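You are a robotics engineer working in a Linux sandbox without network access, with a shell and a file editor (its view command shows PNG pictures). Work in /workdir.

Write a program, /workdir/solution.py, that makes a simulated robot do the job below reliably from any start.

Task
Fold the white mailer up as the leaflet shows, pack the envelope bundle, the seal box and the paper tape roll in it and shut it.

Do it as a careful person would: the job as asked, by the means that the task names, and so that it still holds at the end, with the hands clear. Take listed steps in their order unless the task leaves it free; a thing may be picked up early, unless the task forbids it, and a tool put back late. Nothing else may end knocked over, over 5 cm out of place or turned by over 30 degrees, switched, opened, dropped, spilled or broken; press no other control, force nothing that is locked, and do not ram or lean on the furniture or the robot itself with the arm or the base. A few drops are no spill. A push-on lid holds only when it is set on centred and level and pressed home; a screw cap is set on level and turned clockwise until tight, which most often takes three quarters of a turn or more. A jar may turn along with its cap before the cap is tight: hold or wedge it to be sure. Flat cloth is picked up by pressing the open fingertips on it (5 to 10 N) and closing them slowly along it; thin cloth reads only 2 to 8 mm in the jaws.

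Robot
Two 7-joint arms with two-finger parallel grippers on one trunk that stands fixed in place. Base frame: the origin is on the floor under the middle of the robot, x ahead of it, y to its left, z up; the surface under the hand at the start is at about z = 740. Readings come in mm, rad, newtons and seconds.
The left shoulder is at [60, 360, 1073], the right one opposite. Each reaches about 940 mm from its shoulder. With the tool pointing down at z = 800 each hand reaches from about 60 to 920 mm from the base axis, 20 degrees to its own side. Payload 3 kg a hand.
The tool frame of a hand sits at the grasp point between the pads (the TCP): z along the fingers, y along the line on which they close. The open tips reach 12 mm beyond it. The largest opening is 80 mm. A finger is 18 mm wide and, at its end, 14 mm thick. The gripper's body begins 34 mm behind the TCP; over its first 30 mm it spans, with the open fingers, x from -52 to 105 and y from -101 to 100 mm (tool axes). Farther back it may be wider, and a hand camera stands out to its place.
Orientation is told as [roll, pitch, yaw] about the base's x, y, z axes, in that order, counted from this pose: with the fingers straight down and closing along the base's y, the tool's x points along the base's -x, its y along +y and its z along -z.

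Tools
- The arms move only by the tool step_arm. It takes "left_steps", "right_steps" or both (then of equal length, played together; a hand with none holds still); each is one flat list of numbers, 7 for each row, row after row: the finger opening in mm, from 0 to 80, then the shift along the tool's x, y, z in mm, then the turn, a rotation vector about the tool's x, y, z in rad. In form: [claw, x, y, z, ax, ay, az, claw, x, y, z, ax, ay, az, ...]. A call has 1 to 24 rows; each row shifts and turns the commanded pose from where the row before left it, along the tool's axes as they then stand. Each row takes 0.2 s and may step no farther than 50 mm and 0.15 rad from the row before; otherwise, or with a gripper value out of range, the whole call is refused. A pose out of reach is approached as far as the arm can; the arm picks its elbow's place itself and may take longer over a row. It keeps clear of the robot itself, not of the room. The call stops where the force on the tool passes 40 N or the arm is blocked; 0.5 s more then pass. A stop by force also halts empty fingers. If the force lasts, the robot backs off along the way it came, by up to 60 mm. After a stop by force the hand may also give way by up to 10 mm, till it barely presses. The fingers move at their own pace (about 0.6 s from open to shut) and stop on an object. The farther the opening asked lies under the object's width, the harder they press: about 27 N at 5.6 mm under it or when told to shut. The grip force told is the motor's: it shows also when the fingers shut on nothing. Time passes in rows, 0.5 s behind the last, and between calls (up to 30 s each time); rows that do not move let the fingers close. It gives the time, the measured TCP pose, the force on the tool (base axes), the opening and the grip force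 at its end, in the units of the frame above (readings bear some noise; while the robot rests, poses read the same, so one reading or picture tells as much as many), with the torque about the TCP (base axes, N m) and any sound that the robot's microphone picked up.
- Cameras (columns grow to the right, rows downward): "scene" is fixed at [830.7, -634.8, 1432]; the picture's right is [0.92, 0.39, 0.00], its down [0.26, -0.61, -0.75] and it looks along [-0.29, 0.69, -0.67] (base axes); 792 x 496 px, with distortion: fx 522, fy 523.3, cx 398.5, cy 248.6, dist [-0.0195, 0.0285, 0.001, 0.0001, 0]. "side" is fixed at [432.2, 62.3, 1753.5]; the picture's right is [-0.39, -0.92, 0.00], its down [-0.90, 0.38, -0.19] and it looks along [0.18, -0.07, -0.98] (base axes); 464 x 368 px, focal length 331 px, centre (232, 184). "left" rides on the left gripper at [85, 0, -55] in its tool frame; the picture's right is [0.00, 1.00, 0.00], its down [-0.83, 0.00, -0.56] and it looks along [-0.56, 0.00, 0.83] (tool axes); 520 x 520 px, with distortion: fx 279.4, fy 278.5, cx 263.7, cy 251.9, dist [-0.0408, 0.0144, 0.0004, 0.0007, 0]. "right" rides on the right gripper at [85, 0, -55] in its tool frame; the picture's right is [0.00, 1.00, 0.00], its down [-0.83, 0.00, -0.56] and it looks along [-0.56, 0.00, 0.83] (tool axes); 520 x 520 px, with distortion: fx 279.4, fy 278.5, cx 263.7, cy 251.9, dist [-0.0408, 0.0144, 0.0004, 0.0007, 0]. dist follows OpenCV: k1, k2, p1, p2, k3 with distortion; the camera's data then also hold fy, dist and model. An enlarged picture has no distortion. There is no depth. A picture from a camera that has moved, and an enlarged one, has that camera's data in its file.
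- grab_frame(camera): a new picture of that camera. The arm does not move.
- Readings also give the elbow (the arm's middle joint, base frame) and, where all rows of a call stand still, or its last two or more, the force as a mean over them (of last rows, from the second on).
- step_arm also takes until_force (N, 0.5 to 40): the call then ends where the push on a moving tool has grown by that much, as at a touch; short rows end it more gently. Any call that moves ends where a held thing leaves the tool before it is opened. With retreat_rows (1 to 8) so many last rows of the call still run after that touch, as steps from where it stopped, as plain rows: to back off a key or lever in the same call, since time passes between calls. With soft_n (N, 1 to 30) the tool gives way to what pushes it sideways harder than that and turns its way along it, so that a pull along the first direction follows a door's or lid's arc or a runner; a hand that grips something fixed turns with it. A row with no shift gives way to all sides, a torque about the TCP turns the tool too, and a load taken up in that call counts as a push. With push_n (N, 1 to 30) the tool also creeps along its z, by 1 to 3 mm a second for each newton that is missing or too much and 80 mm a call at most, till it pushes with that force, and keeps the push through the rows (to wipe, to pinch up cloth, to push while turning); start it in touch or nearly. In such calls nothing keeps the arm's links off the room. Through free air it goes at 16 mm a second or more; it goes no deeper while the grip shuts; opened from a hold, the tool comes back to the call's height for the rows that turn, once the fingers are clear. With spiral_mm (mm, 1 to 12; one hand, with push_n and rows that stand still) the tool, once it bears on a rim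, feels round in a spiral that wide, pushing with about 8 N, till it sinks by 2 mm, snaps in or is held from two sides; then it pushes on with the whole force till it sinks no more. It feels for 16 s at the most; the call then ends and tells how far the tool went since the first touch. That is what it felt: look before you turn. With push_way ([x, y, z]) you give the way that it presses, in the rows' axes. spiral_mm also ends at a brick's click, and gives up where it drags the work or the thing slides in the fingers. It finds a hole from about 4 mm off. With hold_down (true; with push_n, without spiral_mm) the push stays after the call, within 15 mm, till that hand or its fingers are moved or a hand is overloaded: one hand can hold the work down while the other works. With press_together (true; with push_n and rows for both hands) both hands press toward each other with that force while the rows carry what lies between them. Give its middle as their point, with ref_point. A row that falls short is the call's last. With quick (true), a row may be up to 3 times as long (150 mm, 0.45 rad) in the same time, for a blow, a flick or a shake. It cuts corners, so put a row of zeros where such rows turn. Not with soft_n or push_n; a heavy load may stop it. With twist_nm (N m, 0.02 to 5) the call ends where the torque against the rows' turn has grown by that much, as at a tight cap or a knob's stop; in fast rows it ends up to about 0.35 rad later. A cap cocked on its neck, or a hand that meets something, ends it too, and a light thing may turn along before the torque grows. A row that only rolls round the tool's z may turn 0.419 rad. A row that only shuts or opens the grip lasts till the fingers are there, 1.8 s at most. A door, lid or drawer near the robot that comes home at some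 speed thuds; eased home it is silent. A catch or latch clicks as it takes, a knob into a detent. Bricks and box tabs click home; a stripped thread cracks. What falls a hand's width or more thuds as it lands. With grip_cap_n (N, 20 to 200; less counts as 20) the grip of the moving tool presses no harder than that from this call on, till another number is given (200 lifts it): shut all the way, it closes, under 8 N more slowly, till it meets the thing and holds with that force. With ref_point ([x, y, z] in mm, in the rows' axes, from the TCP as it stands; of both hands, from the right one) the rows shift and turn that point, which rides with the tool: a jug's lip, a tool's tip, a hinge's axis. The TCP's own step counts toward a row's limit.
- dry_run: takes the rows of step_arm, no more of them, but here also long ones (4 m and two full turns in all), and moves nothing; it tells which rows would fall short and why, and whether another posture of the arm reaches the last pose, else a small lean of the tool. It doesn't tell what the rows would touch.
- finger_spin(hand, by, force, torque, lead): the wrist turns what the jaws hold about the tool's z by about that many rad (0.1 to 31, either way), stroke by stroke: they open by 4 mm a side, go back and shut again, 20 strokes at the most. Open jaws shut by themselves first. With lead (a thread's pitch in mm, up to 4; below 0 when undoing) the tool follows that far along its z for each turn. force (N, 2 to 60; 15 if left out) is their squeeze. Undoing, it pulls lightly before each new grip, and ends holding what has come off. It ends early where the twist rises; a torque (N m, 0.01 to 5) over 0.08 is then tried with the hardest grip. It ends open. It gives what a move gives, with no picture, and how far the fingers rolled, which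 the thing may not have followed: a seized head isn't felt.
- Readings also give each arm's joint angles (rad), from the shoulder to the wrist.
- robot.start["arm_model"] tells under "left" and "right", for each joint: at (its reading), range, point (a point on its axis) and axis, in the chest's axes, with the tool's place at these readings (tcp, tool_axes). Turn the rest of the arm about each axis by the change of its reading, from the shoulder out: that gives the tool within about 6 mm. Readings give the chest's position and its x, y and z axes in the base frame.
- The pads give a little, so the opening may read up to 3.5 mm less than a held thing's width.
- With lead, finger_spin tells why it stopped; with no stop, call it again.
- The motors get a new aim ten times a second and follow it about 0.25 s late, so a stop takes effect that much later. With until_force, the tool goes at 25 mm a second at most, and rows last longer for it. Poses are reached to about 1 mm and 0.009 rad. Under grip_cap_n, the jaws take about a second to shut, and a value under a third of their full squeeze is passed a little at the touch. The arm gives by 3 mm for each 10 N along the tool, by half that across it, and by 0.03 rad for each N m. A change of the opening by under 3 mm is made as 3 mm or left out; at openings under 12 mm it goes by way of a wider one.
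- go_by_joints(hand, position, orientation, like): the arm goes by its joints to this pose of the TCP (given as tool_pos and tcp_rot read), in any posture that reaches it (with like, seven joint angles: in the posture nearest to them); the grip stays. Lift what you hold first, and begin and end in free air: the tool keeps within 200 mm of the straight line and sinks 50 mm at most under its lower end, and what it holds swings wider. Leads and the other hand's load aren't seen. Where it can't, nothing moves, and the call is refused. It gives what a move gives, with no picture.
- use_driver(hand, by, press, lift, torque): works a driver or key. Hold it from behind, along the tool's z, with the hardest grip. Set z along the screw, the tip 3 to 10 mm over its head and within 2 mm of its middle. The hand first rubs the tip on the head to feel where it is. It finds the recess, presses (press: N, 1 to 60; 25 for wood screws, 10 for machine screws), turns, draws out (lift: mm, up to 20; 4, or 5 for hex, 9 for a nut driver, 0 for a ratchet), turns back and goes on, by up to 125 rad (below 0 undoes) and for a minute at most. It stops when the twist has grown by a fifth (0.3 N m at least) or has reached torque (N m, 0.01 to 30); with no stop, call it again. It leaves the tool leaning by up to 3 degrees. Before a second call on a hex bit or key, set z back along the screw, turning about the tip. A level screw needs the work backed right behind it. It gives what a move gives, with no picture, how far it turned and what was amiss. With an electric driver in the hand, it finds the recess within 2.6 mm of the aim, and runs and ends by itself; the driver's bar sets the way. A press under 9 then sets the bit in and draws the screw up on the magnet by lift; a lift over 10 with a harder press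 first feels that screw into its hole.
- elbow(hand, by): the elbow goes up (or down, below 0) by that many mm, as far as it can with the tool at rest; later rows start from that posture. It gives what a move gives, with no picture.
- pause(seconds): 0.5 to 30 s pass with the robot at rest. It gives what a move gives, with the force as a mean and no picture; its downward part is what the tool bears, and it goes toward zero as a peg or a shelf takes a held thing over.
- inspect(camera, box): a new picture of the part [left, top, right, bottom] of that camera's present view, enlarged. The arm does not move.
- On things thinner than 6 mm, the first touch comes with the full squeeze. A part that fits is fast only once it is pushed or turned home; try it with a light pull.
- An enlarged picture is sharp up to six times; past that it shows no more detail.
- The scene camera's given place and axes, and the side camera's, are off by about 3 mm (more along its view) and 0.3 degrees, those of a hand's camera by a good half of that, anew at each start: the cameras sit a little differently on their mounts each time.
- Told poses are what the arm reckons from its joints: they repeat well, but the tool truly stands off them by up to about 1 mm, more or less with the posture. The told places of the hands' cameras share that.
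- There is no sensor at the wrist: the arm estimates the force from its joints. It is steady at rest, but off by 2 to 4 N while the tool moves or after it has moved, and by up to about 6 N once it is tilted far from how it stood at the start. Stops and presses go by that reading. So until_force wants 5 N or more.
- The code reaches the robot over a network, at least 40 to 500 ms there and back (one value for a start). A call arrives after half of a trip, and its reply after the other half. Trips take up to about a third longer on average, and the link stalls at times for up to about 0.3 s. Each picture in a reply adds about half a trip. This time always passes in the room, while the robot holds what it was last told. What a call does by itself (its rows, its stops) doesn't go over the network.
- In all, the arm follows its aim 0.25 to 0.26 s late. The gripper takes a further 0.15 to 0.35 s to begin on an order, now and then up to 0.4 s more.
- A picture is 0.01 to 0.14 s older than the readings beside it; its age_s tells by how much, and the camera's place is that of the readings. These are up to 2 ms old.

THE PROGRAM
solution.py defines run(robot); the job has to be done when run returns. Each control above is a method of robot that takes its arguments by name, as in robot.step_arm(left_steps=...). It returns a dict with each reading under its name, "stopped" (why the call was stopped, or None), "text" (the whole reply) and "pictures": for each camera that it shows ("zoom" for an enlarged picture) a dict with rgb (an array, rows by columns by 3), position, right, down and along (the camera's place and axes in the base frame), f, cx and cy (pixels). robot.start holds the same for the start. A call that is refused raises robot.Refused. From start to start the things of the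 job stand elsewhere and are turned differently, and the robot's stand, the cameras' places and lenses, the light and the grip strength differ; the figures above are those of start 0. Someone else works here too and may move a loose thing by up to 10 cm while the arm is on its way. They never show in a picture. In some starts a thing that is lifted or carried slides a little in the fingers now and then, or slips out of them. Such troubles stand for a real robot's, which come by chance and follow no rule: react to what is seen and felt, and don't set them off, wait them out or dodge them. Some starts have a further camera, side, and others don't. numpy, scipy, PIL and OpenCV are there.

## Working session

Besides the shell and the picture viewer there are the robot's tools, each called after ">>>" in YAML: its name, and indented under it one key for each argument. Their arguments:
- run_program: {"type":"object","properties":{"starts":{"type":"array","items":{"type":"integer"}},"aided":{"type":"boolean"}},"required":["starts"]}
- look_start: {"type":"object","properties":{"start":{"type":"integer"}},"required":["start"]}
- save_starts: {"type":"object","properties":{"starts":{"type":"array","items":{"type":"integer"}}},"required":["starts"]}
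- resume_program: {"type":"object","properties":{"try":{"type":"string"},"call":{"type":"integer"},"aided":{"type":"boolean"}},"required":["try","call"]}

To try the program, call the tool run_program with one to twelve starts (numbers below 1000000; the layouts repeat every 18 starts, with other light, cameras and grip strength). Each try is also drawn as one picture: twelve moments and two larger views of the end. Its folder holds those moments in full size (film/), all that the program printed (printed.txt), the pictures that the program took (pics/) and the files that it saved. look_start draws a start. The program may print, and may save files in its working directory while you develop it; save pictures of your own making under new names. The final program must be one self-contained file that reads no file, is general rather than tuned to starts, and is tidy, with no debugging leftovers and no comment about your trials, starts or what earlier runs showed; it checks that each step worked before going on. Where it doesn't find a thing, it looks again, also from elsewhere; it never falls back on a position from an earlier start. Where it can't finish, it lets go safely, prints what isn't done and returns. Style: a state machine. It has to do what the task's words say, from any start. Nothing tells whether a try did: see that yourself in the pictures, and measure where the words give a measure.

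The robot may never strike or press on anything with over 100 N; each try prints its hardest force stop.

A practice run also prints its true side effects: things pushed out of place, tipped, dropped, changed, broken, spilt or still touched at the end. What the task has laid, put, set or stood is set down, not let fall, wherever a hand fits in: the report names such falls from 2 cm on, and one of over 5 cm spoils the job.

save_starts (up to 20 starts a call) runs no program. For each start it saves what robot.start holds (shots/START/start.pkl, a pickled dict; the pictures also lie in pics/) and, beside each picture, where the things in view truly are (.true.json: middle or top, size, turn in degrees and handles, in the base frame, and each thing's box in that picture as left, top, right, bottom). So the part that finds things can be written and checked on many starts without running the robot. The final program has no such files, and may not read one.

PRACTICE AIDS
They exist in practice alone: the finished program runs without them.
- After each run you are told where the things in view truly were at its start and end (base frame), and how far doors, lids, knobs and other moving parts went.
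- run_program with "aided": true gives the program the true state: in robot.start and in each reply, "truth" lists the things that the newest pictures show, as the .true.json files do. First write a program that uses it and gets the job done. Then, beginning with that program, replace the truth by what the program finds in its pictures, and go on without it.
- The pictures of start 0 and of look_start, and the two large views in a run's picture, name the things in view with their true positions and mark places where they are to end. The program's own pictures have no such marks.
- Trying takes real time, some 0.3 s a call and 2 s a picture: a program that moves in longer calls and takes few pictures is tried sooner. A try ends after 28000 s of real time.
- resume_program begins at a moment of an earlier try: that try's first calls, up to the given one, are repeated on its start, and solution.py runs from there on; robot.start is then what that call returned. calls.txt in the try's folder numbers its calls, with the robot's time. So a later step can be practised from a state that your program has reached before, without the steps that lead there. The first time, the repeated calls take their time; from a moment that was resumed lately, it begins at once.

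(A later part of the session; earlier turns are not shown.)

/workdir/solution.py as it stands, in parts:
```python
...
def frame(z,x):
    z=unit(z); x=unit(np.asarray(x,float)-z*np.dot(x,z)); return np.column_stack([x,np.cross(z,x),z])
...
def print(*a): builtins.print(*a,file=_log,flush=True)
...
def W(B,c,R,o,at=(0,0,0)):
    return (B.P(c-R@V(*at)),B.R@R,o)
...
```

```bash
mkdir -p /workdir/src; cd /workdir/src; cat > a_base.py <<'E'
"""Fold the white mailer, pack the three things in it and shut it."""
import re
from collections import namedtuple

import cv2
import numpy as np
from scipy.spatial.transform import Rotation

EX, EY, EZ = np.eye(3)
HANDS = ('left', 'right')
TABLE = 740.0       # nominal height of the table top; the hands feel the exact one
TIP = 11.5          # from the TCP to the end of a finger
FINGER = 13.5       # a fingertip's thickness; it is 2 * HALF wide
HALF = 9.0
DOWN = np.diag([-1.0, 1.0, -1.0])


class Trouble(Exception):
    """A step did not go as planned."""


# ---------------------------------------------------------------- geometry

def vec(*values):
    return np.array(values, float)


def cos(degrees):
    return np.cos(np.radians(degrees))


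def sin(degrees):
    return np.sin(np.radians(degrees))


def wrap(degrees):
    return (degrees + 180) % 360 - 180


def rot(axis, degrees):
    return Rotation.from_rotvec(np.asarray(axis, float) * np.radians(degrees)).as_matrix()


def rotvec(R):
    return Rotation.from_matrix(R).as_rotvec()


def bearing(direction):
    return np.degrees(np.arctan2(direction[1], direction[0]))


def attitude(heading, lean=0.0, roll=0.0):
    """Tool axes: fingers down, the camera's side toward `heading`; the hand then leans that
    way by `lean`, and sideways by `roll` (toward the tool's +y)."""
    return rot(EZ, heading - 180) @ rot(EY, -lean) @ rot(EX, -roll) @ DOWN


class Pose(namedtuple('Pose', 'p R opening')):
    """Place and axes of a TCP, with the opening of the jaws."""

    def shifted(self, by):
        return self._replace(p=self.p + by)

    def opened(self, opening):
        return self._replace(opening=opening)

    def toward(self, other, share):
        turn = Rotation.from_rotvec(rotvec(self.R.T @ other.R) * share).as_matrix()
        return Pose(self.p + (other.p - self.p) * share, self.R @ turn, other.opening)


class Frame:
    """A frame that lies on the table: u along its yaw, v to the left of that, z up."""

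    def __init__(self, x, y, yaw):
        self.origin = vec(x, y, TABLE)
        self.yaw = yaw
        self.R = rot(EZ, yaw)

    def place(self, points):
        return np.asarray(points, float) @ self.R.T + self.origin

    def local(self, points):
        return (np.asarray(points, float) - self.origin) @ self.R

    def pose(self, point, R, opening, part=(0, 0, 0)):
        """The pose that puts `part` of the hand (tool axes) at `point` of this frame."""
        return Pose(self.place(vec(*point) - R @ vec(*part)), self.R @ R, opening)

    def toward(self, other, share):
        x, y, _ = self.origin + (other.origin - self.origin) * share
        return Frame(x, y, self.yaw + wrap(other.yaw - self.yaw) * share)


# ---------------------------------------------------------------- the arms

class Arms:
    """Turns lists of poses into step_arm calls and keeps track of where the hands are told to be."""

    def __init__(self, robot):
        self.robot = robot
        self.reply = robot.start
        self.aim = {hand: self.measured(hand) for hand in HANDS}

    def call(self, name, **arguments):
        try:
            reply = getattr(self.robot, name)(**arguments)
        except self.robot.Refused as refusal:
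            raise Trouble(f'{name} was refused: {refusal}')
        if 'left_tool_pos' in reply:
            self.reply = reply
        return reply

    def measured(self, hand):
        R = Rotation.from_euler('xyz', self.reply[hand + '_tcp_rot']).as_matrix() @ DOWN
        return Pose(vec(*self.reply[hand + '_tool_pos']), R, float(np.clip(self.reply[hand + '_opening'], 0, 80)))

    def force(self, hand):
        return vec(*self.reply[hand + '_wrist_force'])

    def sync(self, hand):
        self.aim[hand] = self.measured(hand).opened(self.aim[hand].opening)

    def _rows(self, hand, way, step, turn):
        rows, last = [], self.aim[hand]
        for pose in way:
            shift, angle = np.linalg.norm(pose.p - last.p), np.linalg.norm(rotvec(last.R.T @ pose.R))
            count = max(1, int(np.ceil(max(shift / step, angle / turn) - 1e-6)))
            rows += [last.toward(pose, (i + 1) / count) for i in range(count)]
            last = pose
        return rows

    def _steps(self, hand, rows):
        steps, last = [], self.aim[hand]
        for pose in rows:
            steps += [pose.opening, *last.R.T @ (pose.p - last.p), *rotvec(last.R.T @ pose.R)]
            last = pose
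        return [float(value) for value in steps]

    def play(self, ways, step=40.0, turn=0.14, **options):
        """Play the ways (hand -> poses) until a stop; returns its reason and the rows left over."""
        rows = {hand: self._rows(hand, way, step, turn) for hand, way in ways.items()}
        count = max(map(len, rows.values()))
        rows = {hand: way + way[-1:] * (count - len(way)) for hand, way in rows.items()}
        for first in range(0, count, 24):
            part = {hand: way[first:first + 24] for hand, way in rows.items()}
            reply = self.call('step_arm', **{hand + '_steps': self._steps(hand, part[hand]) for hand in part}, **options)
            if reply['stopped']:
                found = re.search(r'row (\d+)', reply['stopped'])
                at = min(first + (int(found.group(1)) - 1 if found else 0), count - 1)
                for hand, way in rows.items():
                    self.aim[hand] = self.measured(hand).opened(way[at].opening)
                return reply['stopped'], {hand: way[at:] for hand, way in rows.items()}
            for hand in part:
                self.aim[hand] = part[hand][-1]
        return None, None

    def together(self, ways, step=40.0, turn=0.14, **options):
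        """Play the ways to their end. One force stop is taken for a jolt; a second means an obstacle."""
        jolts = 0
        for _ in range(12):
            stop, ways = self.play(ways, step, turn, **options)
            if not stop:
                return
            jolts += 'left the tool' not in stop
            if jolts > 1:
                break
        raise Trouble('a hand is blocked')

    def move(self, hand, *way, **options):
        self.together({hand: list(way)}, **options)

    def settle(self, hands):
        """In free air: check that the hands got where they were sent, and reckon on from there."""
        misses = [np.linalg.norm(self.measured(hand).p - self.aim[hand].p) for hand in hands]
        for hand in hands:
            self.sync(hand)
        if max(misses) > 15:
            raise Trouble('a place is out of reach')

    def heading(self, hand, R):
        """The camera's bearing, counted within the range that this wrist can roll through."""
        lowest = 95 if hand == 'right' else -95
        return (bearing(R[:, 0]) - lowest) % 360 + lowest

    def travel(self, goals, height=250.0):
        """Go up to `height` over the table, across, and down to the goals (hand -> pose)."""
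        stages = [{}, {}, {}]
        for hand, goal in goals.items():
            start = self.aim[hand]
            top0, top1 = (pose.shifted(EZ * max(0, TABLE + height - pose.p[2])) for pose in (start, goal))
            h0, h1 = self.heading(hand, start.R), self.heading(hand, goal.R)
            level0, level1 = top0._replace(R=rot(EZ, -h0) @ start.R), top1._replace(R=rot(EZ, -h1) @ goal.R)
            across = []
            for share in (0.25, 0.5, 0.75, 1):
                pose = level0.toward(level1, share)
                across.append(pose._replace(R=rot(EZ, h0 + (h1 - h0) * share) @ pose.R))
            for stage, way in zip(stages, ([top0], across, [goal])):
                stage[hand] = way
        ways = {hand: [] for hand in goals}
        for stage in stages:
            rows = {}
            for hand, way in stage.items():
                kept, self.aim[hand] = self.aim[hand], (ways[hand] or [self.aim[hand]])[-1]
                rows[hand] = self._rows(hand, way, 45.0, 0.14)
                self.aim[hand] = kept
            count = max(map(len, rows.values()))
            for hand in rows:
                ways[hand] += rows[hand] + rows[hand][-1:] * (count - len(rows[hand]))
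        self.together(ways, step=46.0, turn=0.145)
        self.settle(goals)
        self.together({hand: [goal] for hand, goal in goals.items()})

    def grip(self, hand, opening, **options):
        self.move(hand, self.aim[hand].opened(opening), **options)

    def wait(self, seconds):
        self.call('pause', seconds=seconds)

    def touch(self, hand, way, reach=12.0):
        """Feel along `way` until something is met; returns the pose of the touch, or None."""
        stop, _ = self.play({hand: [self.aim[hand].shifted(way * reach)]}, step=1.5, until_force=6)
        if not stop:
            return None
        touched = self.aim[hand]
        self.play({hand: [touched.shifted(-way * 5)]})
        self.sync(hand)
        return touched

    def press(self, hand, newtons=17):
        """Press straight down with this hand and keep pressing."""
        pose = self.aim[hand]
        self.play({hand: [pose] * 3}, push_n=newtons, hold_down=True, push_way=[float(c) for c in -pose.R[2]])
        self.sync(hand)
        if self.force(hand)[2] < newtons / 2:
            raise Trouble('the holding hand does not bear on the card')

    def lift_off(self, hand):
        """End a press."""
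        clear = self.aim[hand].shifted(EZ * 40)
        for _ in range(2):
            stop, _ = self.play({hand: [clear]})
            self.sync(hand)
            if not stop:
                break
E
cat > d_ops.py <<'E'


# ---------------------------------------------------------------- hand work on the mailer
# Poses are given in the mailer's frame: origin in the middle of its floor, v toward the lid.
# Headings: FRONT and BACK are -v and +v; a side is +1 or -1 along u.

FRONT, BACK = -90, 90
LEAD = (-HALF, 0, TIP)      # the fingertips' lower edge that faces away from the camera
HEEL = (HALF, 0, TIP)       # the one on the camera's side


def side_heading(side):
    return 0 if side > 0 else 180


def floor_hold(box, v, heading, lean):
    return box.pose((0, v, CARD + 4), attitude(heading, lean), 80, HEEL)


def side_hold(box, side):
    return box.pose((side * 180, 0, CARD + 4), attitude(side_heading(side), 18), 70, HEEL)


def wall_pinch(box, side, opening, wall=89.0, over=0.0):
    """Astride the front wall near one end, leaning away from the middle."""
    tilt = rot(EX, 90 - wall)
    point = vec(side * 54, -HALF_DEPTH, CARD / 2) + tilt @ vec(0, 0, 45 + over)
    return box.pose(point, tilt @ attitude(side_heading(side), 20), opening)


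def flap_push(box, u, way, length, angle, lean, lap=0.0, deep=11.0):
    """Behind a flap that is hinged on the floor's front (way -1) or back (+1) edge and stands at `angle`."""
    R = attitude(way * BACK, lean)
    along, outer = vec(0, way * cos(angle), sin(angle)), vec(0, way * sin(angle), -cos(angle))
    edge = vec(u, way * HALF_DEPTH, 0) + CARD / 2 * (EZ + outer) + (length - lap) * along
    return box.pose(edge + deep * (R[:, 2] if angle + lean < 90 else -along), R, 6, LEAD)


def side_push(box, side, u, v, z, opening, roll=0.0, pad=False):
    """The inner finger's lower edge (its pad's, with `pad`) at this place, the jaws closing along u."""
    part = (0, side * (opening / 2 + (0 if pad else FINGER)), TIP)
    return box.pose((side * u, v, z), attitude(FRONT, 0, -side * roll), opening, part)


def ear_push(box, side, u, v, z, yaw, lean):
    return box.pose((side * u, v, z), attitude(FRONT + side * yaw, lean), 80, (0, side * (40 + FINGER / 2), TIP))


# The way of the inner fingertip round an ear's crease: u, v, z, yaw and lean of the hand.
FRONT_EAR_WAY = [(112, -84, 36, 0, 0), (113, -62, 36, 0, 0), (112, -46, 36, 0, 0), (108, -33, 36, 0, 0),
                 (99, -24, 36, 0, 0), (86, -20, 36, 0, 0), (72, -20, 36, 0, 0), (61, -24, 36, 0, 0),
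                 (56, -27, 36, 0, 0)]
BACK_EAR_WAY = [(124, 84, 35, 62, 37), (121, 70, 35, 60, 37), (118, 57, 37, 50, 35), (116, 44, 37, 35, 35),
                (110, 31, 38, 18, 34), (99, 22, 39, 5, 32), (84, 18, 39, 0, 31), (68, 19, 39, 0, 30),
                (58, 25, 39, 0, 30), (54, 28, 39, 0, 30)]


class Folder:
    """The movements that fold the mailer. Each is told where the mailer lies."""

    def __init__(self, arms):
        self.arms = arms

    def feel_table(self, hand, pose):
        """`pose` has the fingertips on the nominal table; returns how much higher the real one is."""
        self.arms.move(hand, pose.shifted(EZ * 6), step=20)
        touched = self.arms.touch(hand, -EZ, 14)
        if touched is None or abs(touched.p[2] - pose.p[2]) > 5:
            raise Trouble('the table is not where it should be')
        return touched.p[2] - pose.p[2]

    # Sliding the flat blank: a fingertip in each of two opposite inside corners of its outline.

    def corner(self, box, corner, gap, z=0.0):
        R = attitude(180)
        clear = [HALF * abs(axis @ R[:, 0]) + FINGER * abs(axis @ R[:, 1]) + gap for axis in box.R.T[:2]]
        point = vec(corner[0] * (EAR_TIP + clear[0]), corner[1] * (SIDE_HALF + clear[1]), z + TIP)
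        return Pose(box.place(point), R, 0)

    def slide(self, box, goal, corners):
        arms = self.arms
        arms.travel({hand: self.corner(box, corners[hand], 7, 25) for hand in HANDS}, 120)
        level = {hand: self.feel_table(hand, self.corner(box, corners[hand], 7)) + 0.5 for hand in HANDS}

        def both(frames, gap, up=0.0):
            return {hand: [self.corner(f, corners[hand], gap, level[hand] + up) for f in frames] for hand in HANDS}

        arms.together(both([box], 7))
        arms.together(both([box], 0.8), step=2)
        count = 2 + int(np.linalg.norm(goal.origin - box.origin) / 8 + abs(wrap(goal.yaw - box.yaw)) / 3)
        arms.together(both([box.toward(goal, share) for share in np.linspace(0, 1, count)], 0.8))
        arms.together(both([goal], 5), step=3)
        arms.together(both([goal], 5, 40))

    # A flat flap is started by friction: a fingertip presses on its cut edge and carries it up a little.

    def start_flap(self, hand, at, length, lap):
        """`at(distance from the hinge, height)` gives the pose. Leaves the fingertip on the table, before the edge."""
        level = self.feel_table(hand, at(length + 9, 0)) + 0.2

        def arc(angle, lap):
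            return at((length - lap) * cos(angle), level + (length - lap) * sin(angle))

        self.arms.move(hand, arc(0, -9), arc(0, lap(0)), step=4)
        self.arms.move(hand, *[arc(angle, lap(angle)) for angle in np.linspace(0, 32, 13)[1:]])
        self.arms.move(hand, arc(32, -12), arc(16, -16), arc(2, -14), step=15)
        return level

    def start_lid(self, box, holder, hand):
        def at(distance, height):
            return box.pose((0, HALF_DEPTH + distance, height), attitude(BACK), 30, LEAD)

        self.arms.travel({holder: floor_hold(box, -10, FRONT, 0), hand: at(LID_CHAIN + 9, 25)}, 120)
        self.arms.press(holder)
        self.start_flap(hand, at, LID_CHAIN, lambda angle: 6)
        self.arms.lift_off(holder)

    def start_front(self, box, holder, hand, side):
        def at(distance, height):
            return box.pose((side * 36, -HALF_DEPTH - distance, height), attitude(FRONT), 6, LEAD)

        self.arms.travel({holder: floor_hold(box, 32, BACK, 12), hand: at(FRONT_HEIGHT + 9, 25)}, 100)
        self.arms.press(holder)
        self.start_flap(hand, at, FRONT_HEIGHT, lambda angle: 9)
        self.arms.lift_off(holder)

    def raise_back(self, box, holder, hand, side):
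        """Carry the lid over by its tuck, then crease the back wall far beyond upright so that it stays up."""
        arms, u = self.arms, side * 30

        def tuck(angle):
            lean, lap = np.interp(angle, (25, 70), (0, 38)), np.interp(angle, (3, 25, 60), (4, 3.5, 2))
            return flap_push(box, u, 1, LID_CHAIN, angle, lean, lap, 10)

        def wall(angle):
            return flap_push(box, u, 1, BACK_HEIGHT, angle, np.interp(angle, (92, 130), (38, 28)))

        def behind(v, z, lean=38):
            return box.pose((u, v, z), attitude(BACK, lean), 6, LEAD)

        outside = behind(HALF_DEPTH + LID_CHAIN + 11, 0, 0)
        arms.travel({holder: side_hold(box, side), hand: outside.shifted(EZ * 25)}, 100)
        level = self.feel_table(hand, outside) + 0.5
        arms.press(holder, 18)
        arms.move(hand, outside.shifted(EZ * level), behind(HALF_DEPTH + LID_CHAIN - 4, level, 0), step=4)
        arms.move(hand, *map(tuck, np.linspace(4, 135, 46)))
        arms.wait(2)
        arms.move(hand, *map(tuck, np.linspace(130, 62, 10)), behind(150, 58), behind(85, 55))
        arms.move(hand, wall(92), step=8)
        arms.move(hand, *map(wall, np.linspace(95, 135, 8)), *map(wall, np.linspace(137, 156, 12)))
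        arms.wait(12)
        arms.move(hand, *map(wall, np.linspace(150, 92, 8)), behind(130, 55), behind(200, 70, 20))
        arms.lift_off(holder)

    def raise_front(self, box, holder, hand, side):
        arms, u = self.arms, side * 36

        def wall(angle):
            lean = np.interp(angle, (40, 90, 130), (0, 22, 33))
            return flap_push(box, u, -1, FRONT_HEIGHT, angle, lean, np.interp(angle, (10, 55), (5, 0)))

        outside = box.pose((u, -HALF_DEPTH - FRONT_HEIGHT - 11, 0), attitude(FRONT), 6, LEAD)
        arms.travel({holder: side_hold(box, side), hand: outside.shifted(EZ * 25)})
        level = self.feel_table(hand, outside) + 0.5
        arms.press(holder, 18)
        arms.move(hand, outside.shifted(EZ * level), wall(10), step=4)
        arms.move(hand, *map(wall, np.linspace(14, 135, 28)), *map(wall, np.linspace(137, 146, 8)))
        arms.wait(12)
        arms.move(hand, *map(wall, np.linspace(140, 65, 8)))
        arms.lift_off(holder)

    def pinch_front(self, box, hand, side):
        """Hold the mailer by its front wall. The hand's body also keeps the lid from nodding forward."""
        arms = self.arms
        arms.travel({hand: wall_pinch(box, side, 50, 76, 50)})
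        arms.move(hand, wall_pinch(box, side, 50, 76), wall_pinch(box, side, 20), step=15, turn=0.06)
        arms.grip(hand, 0)
        if not 1 < arms.measured(hand).opening < 5:
            raise Trouble('the front wall is not between the fingers')

    def let_go_front(self, box, hand, side):
        self.arms.grip(hand, 50)
        self.arms.move(hand, wall_pinch(box, side, 50, 76), wall_pinch(box, side, 50, 76, 50), turn=0.08)

    def carry(self, box, goal, hand, side):
        frames = [box.toward(goal, share) for share in np.linspace(0, 1, 20)]
        self.arms.move(hand, *[wall_pinch(f, side, 0).shifted(EZ * 2) for f in frames], wall_pinch(goal, side, 0))

    def fold_ear(self, box, hand, side, way):
        """Crease an ear far inward, so that it springs back to a right angle."""
        poses = [ear_push(box, side, *point) for point in way]
        if way is BACK_EAR_WAY:
            approach = [ear_push(box, side, 165, v, *way[0][2:]) for v in (20, way[0][1])]
        else:
            approach = [poses[0].shifted(EZ * 45)]
        self.arms.travel({hand: approach[0]}, 130)
        self.arms.move(hand, *approach, poses[0], step=20)
        self.arms.move(hand, *poses, step=9, turn=0.12)
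        self.arms.wait(3)
        self.arms.move(hand, *poses[:2:-1], poses[3].shifted(EZ * 45), step=14)

    def start_side(self, box, hand, side):
        def at(distance, height):
            return side_push(box, side, HALF_LENGTH + distance, -34, height, 0)

        self.arms.travel({hand: at(SIDE_CHAIN + 9, 25)}, 130)
        return self.start_flap(hand, at, SIDE_CHAIN, lambda angle: 5 + angle / 10)

    def roll_side(self, box, hand, side, level):
        """Carry the side up by its tab and over the ears, until both its walls lie between the jaws."""
        arms = self.arms

        def at(u, z, opening=0, roll=0.0, pad=False):
            return side_push(box, side, u, -9, z, opening, roll, pad)

        def rising(angle):
            radius = np.interp(angle, (0, 90), (132, 126))
            return at(HALF_LENGTH + radius * cos(angle), max(level, radius * sin(angle) - 9), np.interp(angle, (45, 65), (0, 80)))

        def over(angle):
            radius = np.interp(angle, (90, 180), (53, 50))
            u = np.interp(angle, (90, 180), (84, 77)) + radius * cos(angle)
            return at(u, 65 + radius * sin(angle), 80, np.interp(angle, (110, 170), (0, 15)))

        arms.move(hand, at(231, level + 0.5), step=20)
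        arms.move(hand, at(216, level + 0.5), step=4)
        arms.move(hand, *map(rising, [*range(5, 46, 5), *np.linspace(47.5, 65, 8), *range(70, 91, 5)]))
        arms.move(hand, *map(over, range(95, 166, 5)))
        arms.move(hand, self.inner_wall(box, side, 178, 80), step=4)
        arms.move(hand, *[self.inner_wall(box, side, 180, opening) for opening in (72, 64, 56)],
                  *[self.inner_wall(box, side, angle) for angle in range(180, 201, 5)])

    @staticmethod
    def inner_wall(box, side, angle, opening=None):
        """The inner finger on the inner wall, which points at `angle`; the outer one on the outer wall."""
        u = INNER + 37 * cos(angle) - CARD / 2 * abs(sin(angle))
        z = RIM + 37 * sin(angle) + CARD / 2 * abs(cos(angle))
        roll = np.interp(angle, (180, 235), (15, 0))
        return side_push(box, side, u, -9, z, opening or (85.2 - u) / cos(roll), roll, True)
E
cat > b_model.py <<'E'


# ---------------------------------------------------------------- the mailer's measures (mm)

CARD = 2.3
HALF_LENGTH, HALF_DEPTH = 83.3, 51.5    # the floor, to its creases
FRONT_HEIGHT, BACK_HEIGHT = 63.5, 63.1
LID_CHAIN = 219.5                       # back wall, lid and tuck end to end
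SIDE_CHAIN = 131.2                      # outer wall, rim and inner wall end to end
SIDE_HALF = 53.0
EAR_TIP = 126.9
INNER, RIM = 76.5, 64.15                # where a finished side has the crease of its inner wall
E
cat > z_dev.py <<'E'


# ======== DEV
import builtins
np.set_printoptions(precision=1,suppress=True,linewidth=200)
_log=open('log.txt','w')
def log(*a): builtins.print(*a,file=_log,flush=True)
_call=Arms.call; _N=[0]; _CAM={}; VERB=[True]
def truth(r):
    return {t['name'].replace('white mailer ',''):t for t in r.get('truth',[])}
def tline(r):
    T=truth(r); m=T.get('white mailer')
    return f"{m and (m['centre'],m['yaw'],m['tilt'])} "+' '.join(f"{''.join(w[0] for w in n.split())}={t['now']:.0f}" for n,t in sorted(T.items()) if 'now' in t and abs(t['now'])>1.5)
def _dcall(self,name,**k):
    r=_call(self,name,**k); _N[0]+=1
    if 'left_tool_pos' in r and name in('step_arm','pause') and VERB[0]:
        import sys
        f=sys._getframe(1); names=[]
        while f:
            if type(f.f_locals.get('self')).__name__ not in('Arms','NoneType') and f.f_code.co_name not in('<lambda>','<dictcomp>','<listcomp>'): names.append(f'{f.f_code.co_name}:{f.f_lineno}')
            f=f.f_back
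        hs=[h for h in HANDS if h+'_steps' in k]
        log(f"[{_N[0]}] {r['time_s']:.0f}s {names[0] if names else ''} "+' '.join(f"{h[0].upper()}{vec(*r[h+'_tool_pos']).round().astype(int)}F{vec(*r[h+'_wrist_force']).round().astype(int)}o{r[h+'_opening']:.0f}" for h in hs),'|',tline(r),('STOP '+r['stopped'][:110]) if r['stopped'] and 'as much as was asked' not in r['stopped'] else '',[l for l in r['text'].split('\n') if 'click' in l or 'thud' in l or 'sound' in l] or '')
    return r
Arms.call=_dcall
def tbox(A):
    m=truth(A.reply)['white mailer']; return Frame(*m['centre'][:2],m['yaw'])
def look(A,p,w=130,cam='scene'):
    c=_CAM.get(cam) or A.call('grab_frame',camera=cam)['pictures'][cam]; _CAM[cam]=c; d=np.asarray(p)-c['position']; z=d@c['along']
    u,v=c['cx']+c['f']*d@c['right']/z,c['cy']+c['f']*d@c['down']/z; k=c['f']*w/z
    return A.call('inspect',camera=cam,box=[u-k,v-k*.63,u+k,v+k*.63])
E
cat > ../dev/mk2.sh <<'E'
#!/bin/sh
cd /workdir; cat src/[a-y]_*.py src/z_dev.py "$@" > solution.py; python3 -c "import ast;ast.parse(open('/workdir/solution.py').read())"
E
chmod +x ../dev/mk2.sh
cat > ../dev/e20.py <<'E'
def run(robot):
    A=Arms(robot); W=Folder(A); B=tbox(A)
    A.call('grab_frame',camera='side')
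    G=Frame(590,50,180)
    W.slide(B,G,{'left':(-1,1),'right':(1,-1)} if 0 else {'left':(-1,-1),'right':(1,1)})
    F,K,side='left','right',1
    W.start_lid(tbox(A),F,K)
    W.start_front(tbox(A),K,F,side)
    W.raise_back(tbox(A),F,K,side)
    W.raise_front(tbox(A),K,F,side)
    A.travel({K:Pose(vec(500,-350,990),attitude(180),80)})
    A.call('grab_frame',camera='side'); B=tbox(A)
    W.pinch_front(B,F,-1); G=Frame(560,0,-90); W.carry(B,G,F,-1); look(A,G.place((0,0,80)),220); A.wait(1)
E
../dev/mk2.sh dev/e20.py; python3 - <<'E'
import numpy as np
for yaw in (-116,-150,-180):
    c,s=np.cos(np.radians(yaw)),np.sin(np.radians(yaw))
    print(yaw,[(a,b,round(a*140*c-b*65*s),round(a*140*s+b*65*c)) for a in(1,-1) for b in (1,-1)])
E
```

```text
-116 [(1, 1, -3, -154), (1, -1, -120, -97), (-1, 1, 120, 97), (-1, -1, 3, 154)]
-150 [(1, 1, -89, -126), (1, -1, -154, -14), (-1, 1, 154, 14), (-1, -1, 89, 126)]
-180 [(1, 1, -140, -65), (1, -1, -140, 65), (-1, 1, 140, -65), (-1, -1, 140, 65)]
```

>>> run_program:
  starts: [0]
  aided: true

```text
start 0: the program crashed; ended at 50 s after 29 calls; force stops 2, the hardest at 40 N; side effects: post box is still touched; picture: runs/030_start0/film.png
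truly, at the start (base frame, mm): white mailer middle [577.0, 17.0, 742.0], turned -116.0 degrees; envelope bundle middle [601.0, 285.0, 748.0], turned -61.0 degrees; white mailer inside top [580.0, 15.0, 743.0], turned -116.0 degrees; seal box middle [458.0, 253.0, 748.0], turned 26.0 degrees; paper tape roll middle [612.0, -287.0, 748.0], turned 27.0 degrees; white mailer right inner wall middle [497.0, -149.0, 742.0], turned to -0.0 degrees (shut 90.0, open 0.0); white mailer right wall top middle [512.0, -118.0, 742.0], turned to -0.0 degrees (shut 90.0, open 0.0); white mailer right outer wall middle [527.0, -87.0, 742.0], turned to -0.0 degrees (shut 90.0, open 0.0); white mailer left inner wall middle [657.0, 182.0, 741.0], turned to -0.0 degrees (shut 90.0, open 0.0); white mailer right back ear middle [606.0, -111.0, 741.0], turned to 0.0 degrees (shut 90.0, open 0.0); white mailer left wall top middle [642.0, 152.0, 741.0], turned to -0.0 degrees (shut 90.0, open 0.0); white mailer right front ear middle [459.0, -40.0, 742.0], turned to 0.0 degrees (shut 90.0, open 0.0); white mailer left front ear middle [548.0, 145.0, 742.0], turned to -0.0 degrees (shut 90.0, open 0.0); white mailer right lid wing middle [683.0, -140.0, 741.0], turned to 0.0 degrees (shut 90.0, open 0.0); gusset envelope left flap middle [599.0, -381.0, 741.0], turned to -0.0 degrees (shut 90.0, open 0.0); white mailer left outer wall middle [627.0, 120.0, 742.0], turned to -0.0 degrees (shut 90.0, open 0.0)
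truly, at the end (base frame, mm): white mailer middle [591.0, 52.0, 741.0], turned 180.0 degrees; envelope bundle middle [601.0, 285.0, 748.0], turned -61.0 degrees; white mailer inside top [591.0, 48.0, 743.0], turned 180.0 degrees; seal box middle [458.0, 253.0, 748.0], turned 26.0 degrees; paper tape roll middle [684.0, -314.0, 748.0], turned 25.0 degrees; white mailer back wall middle [591.0, -31.0, 741.0], turned to -0.0 degrees (shut 90.0, open 0.0); white mailer front wall middle [591.0, 135.0, 742.0], turned to 0.1 degrees (shut 90.0, open 0.0); white mailer right front ear middle [489.0, 134.0, 742.0], turned to 0.0 degrees (shut 90.0, open 0.0); white mailer left back ear middle [693.0, -30.0, 742.0], turned to 0.0 degrees (shut 90.0, open 0.0); white mailer left outer wall middle [706.0, 52.0, 742.0], turned to 0.1 degrees (shut 90.0, open 0.0); white mailer right back ear middle [488.0, -29.0, 742.0], turned to 0.0 degrees (shut 90.0, open 0.0); white mailer right outer wall middle [476.0, 53.0, 742.0], turned to 0.0 degrees (shut 90.0, open 0.0); white mailer lid middle [590.0, -112.0, 745.0], turned to 3.7 degrees (shut 90.0, open 0.0); white mailer left front ear middle [694.0, 133.0, 742.0], turned to 0.0 degrees (shut 90.0, open 0.0); white mailer left wall top middle [741.0, 52.0, 742.0], turned to 0.0 degrees (shut 90.0, open 0.0); white mailer right wall top middle [441.0, 53.0, 742.0], turned to 0.1 degrees (shut 90.0, open 0.0)
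truly, parts that move: white mailer right inner wall turns from 90 (shut) to 0 (open) degrees: -0 at the start, -0 to -0 on the way, 0 at the end; white mailer right wall top turns from 90 (shut) to 0 (open) degrees: -0 at the start, -0 to 0.1 on the way, 0.1 at the end; white mailer right outer wall turns from 90 (shut) to 0 (open) degrees: -0 at the start, -0 to -0 on the way, 0 at the end; white mailer left inner wall turns from 90 (shut) to 0 (open) degrees: -0 at the start, -0 to -0 on the way, 0 at the end; white mailer right back ear turns from 90 (shut) to 0 (open) degrees: 0 at the start, 0 to 0 on the way, 0 at the end; white mailer left wall top turns from 90 (shut) to 0 (open) degrees: -0 at the start, -0 to -0 on the way, 0 at the end; white mailer right front ear turns from 90 (shut) to 0 (open) degrees: 0 at the start, 0 to 0 on the way, 0 at the end; white mailer left front ear turns from 90 (shut) to 0 (open) degrees: -0 at the start, -0 to 0.3 on the way, 0 at the end
Traceback (most recent call last):
  File "solution.py", line 535, in run
    W.start_front(tbox(A),K,F,side)
    ~~~~~~~~~~~~~^^^^^^^^^^^^^^^^^^
  File "solution.py", line 380, in start_front
    self.arms.press(holder)
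    ~~~~~~~~~~~~~~~^^^^^^^^
  File "solution.py", line 236, in press
    raise Trouble('the holding hand does not bear on the card')
<run_path>.Trouble: the holding hand does not bear on the card
```

```bash
cd /workdir; dev/L | cut -c1-200
```

```text
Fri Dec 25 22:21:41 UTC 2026
/workdir/runs/030_start0
[2] 3s slide:339 L[576 184 777]F[ 1  0 -1]o0 R[ 578 -150  777]F[-1  2  1]o0 | ([577.0, 17.0, 742.0], -116.0, 0)   
[3] 4s slide:339 L[576 184 776]F[1 1 0]o0 R[ 577 -150  776]F[-1  2  2]o0 | ([577.0, 17.0, 742.0], -116.0, 0)   
[4] 5s feel_table:323 L[576 184 757]F[1 0 0]o0 | ([577.0, 17.0, 742.0], -116.0, 0)   
[5] 7s feel_table:324 L[576 184 752]F[2 0 0]o0 | ([577.0, 17.0, 742.0], -116.0, 0)   
[6] 8s feel_table:324 L[576 184 756]F[ 2  0 -1]o0 | ([577.0, 17.0, 742.0], -116.0, 0)   
[7] 9s feel_table:323 R[ 578 -150  757]F[-2  3  1]o0 | ([577.0, 17.0, 742.0], -116.0, 0)   
[8] 11s feel_table:324 R[ 578 -150  751]F[-1  3  1]o0 | ([577.0, 17.0, 742.0], -116.0, 0)   
[9] 12s feel_table:324 R[ 578 -150  757]F[-1  3 -2]o0 | ([577.0, 17.0, 742.0], -116.0, 0)   
[10] 13s slide:345 L[576 185 752]F[1 0 0]o0 R[ 578 -150  752]F[-2  3  1]o0 | ([577.0, 17.0, 742.0], -116.0, 0)   
[11] 15s slide:346 L[578 176 752]F[1 1 0]o0 R[ 574 -142  752]F[-1  0  1]o0 | ([577.0, 17.0, 741.0], -116.0, 0)   
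[12] 20s slide:348 L[717 132 752]F[2 0 0]o0 R[460 -39 752]F[-2  2  0]o0 | ([590.0, 47.0, 742.0], -173.0, 0)   
[13] 22s slide:348 L[724 121 752]F[2 1 0]o0 R[454 -24 752]F[-5  0  4]o10 | ([589.0, 51.0, 742.0], -179.0, 0)  STOP stopped in row 3 (right hand): the force on the tool passed its limit at 40 N (the re
[14] 22s slide:348 L[727 117 752]F[0 0 0]o0 R[454 -17 752]F[-3  0  1]o0 | ([590.0, 51.0, 742.0], 180.0, 0)   
[15] 24s slide:349 L[731 122 752]F[1 1 0]o0 R[449 -21 752]F[-2  2  1]o0 | ([590.0, 51.0, 742.0], 180.0, 0)   
[16] 25s slide:350 L[731 123 791]F[ 0 -1  0]o0 R[449 -21 792]F[ 0  4 -1]o0 | ([590.0, 51.0, 742.0], 180.0, 0)   
[17] 30s start_lid:370 L[590  52 757]F[1 0 1]o80 R[ 590 -238  777]F[-2  1  1]o30 | ([590.0, 51.0, 742.0], 180.0, 0)   
[18] 31s start_lid:370 L[590  52 758]F[1 1 1]o80 R[ 591 -238  777]F[-2  0  2]o30 | ([590.0, 51.0, 742.0], 180.0, 0)   
[19] 32s start_lid:371 L[591  51 754]F[-5  4 18]o80 | ([590.0, 51.0, 741.0], 180.0, 0)   
[20] 33s feel_table:323 R[ 590 -238  758]F[-2  1  2]o30 | ([591.0, 51.0, 741.0], 180.0, 0)   
[21] 35s feel_table:324 R[ 590 -238  752]F[-2  0  2]o30 | ([591.0, 51.0, 741.0], 180.0, 0)   
[22] 36s feel_table:324 R[ 590 -238  757]F[-1  0 -1]o30 | ([591.0, 51.0, 741.0], 180.0, 0)   
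[23] 38s start_flap:361 R[ 591 -229  752]F[ -2 -12   2]o30 | ([591.0, 51.0, 741.0], 180.0, 0)   
[24] 41s start_flap:362 R[ 590 -190  864]F[-2  1  0]o30 | ([591.0, 52.0, 741.0], 180.0, 0) l=4  
[25] 44s start_flap:363 R[ 591 -242  759]F[-1  3  2]o30 | ([591.0, 52.0, 741.0], 180.0, 0) l=4  
[26] 45s start_lid:373 L[590  52 787]F[ 2  1 -1]o80 | ([591.0, 52.0, 742.0], 180.0, 0) l=4  
[27] 48s start_front:379 L[555 185 776]F[ 0  1 -1]o5 R[590  27 758]F[-2  3  1]o80 | ([591.0, 52.0, 742.0], 180.0, 0) l=4  
[28] 49s start_front:379 L[555 185 776]F[2 1 0]o5 R[592  26 760]F[-2  3  1]o80 | ([591.0, 52.0, 742.0], 180.0, 0) l=4  
[29] 50s start_front:380 R[591  26 756]F[-2  1  1]o80 | ([591.0, 52.0, 741.0], 180.0, 0) l=4 STOP stopped in row 2 (right hand): the force on the tool passed its limit at 40 N (the readings are from a
Traceback (most recent call last):
  File "solution.py", line 535, in run
    W.start_front(tbox(A),K,F,side)
    ~~~~~~~~~~~~~^^^^^^^^^^^^^^^^^^
  File "solution.py", line 380, in start_front
    self.arms.press(holder)
    ~~~~~~~~~~~~~~~^^^^^^^^
  File "solution.py", line 236, in press
    raise Trouble('the holding hand does not bear on the card')
<run_path>.Trouble: the holding hand does not bear on the card
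```

```bash
cd /workdir && ls && cat dev/mk2.sh && wc -l src/* dev/*.py
```

```text
dev
pics
runs
shots
solution.py
src
start0
summ.py
#!/bin/sh
cd /workdir; cat src/[a-y]_*.py src/z_dev.py "$@" > solution.py; python3 -c "import ast;ast.parse(open('/workdir/solution.py').read())"
  245 src/a_base.py
   12 src/b_model.py
  239 src/d_ops.py
   31 src/z_dev.py
   19 dev/c1.py
   15 dev/c2.py
   11 dev/c3.py
   26 dev/c4.py
   18 dev/c5.py
   22 dev/cam.py
   62 dev/chk.py
   15 dev/e1.py
   22 dev/e10.py
   18 dev/e11.py
   15 dev/e12.py
   16 dev/e13.py
   30 dev/e14.py
   21 dev/e15.py
   24 dev/e16.py
   12 dev/e17.py
   18 dev/e18.py
   25 dev/e2.py
   13 dev/e20.py
   15 dev/e3.py
   30 dev/e4.py
   29 dev/e5.py
   20 dev/e6.py
   11 dev/e7.py
   33 dev/e8.py
   22 dev/e9.py
   30 dev/geo.py
   82 dev/lib.py
   25 dev/map.py
   13 dev/mont.py
   16 dev/o1.py
   17 dev/o2.py
   62 dev/ops.py
   15 dev/piv.py
 1349 total
```

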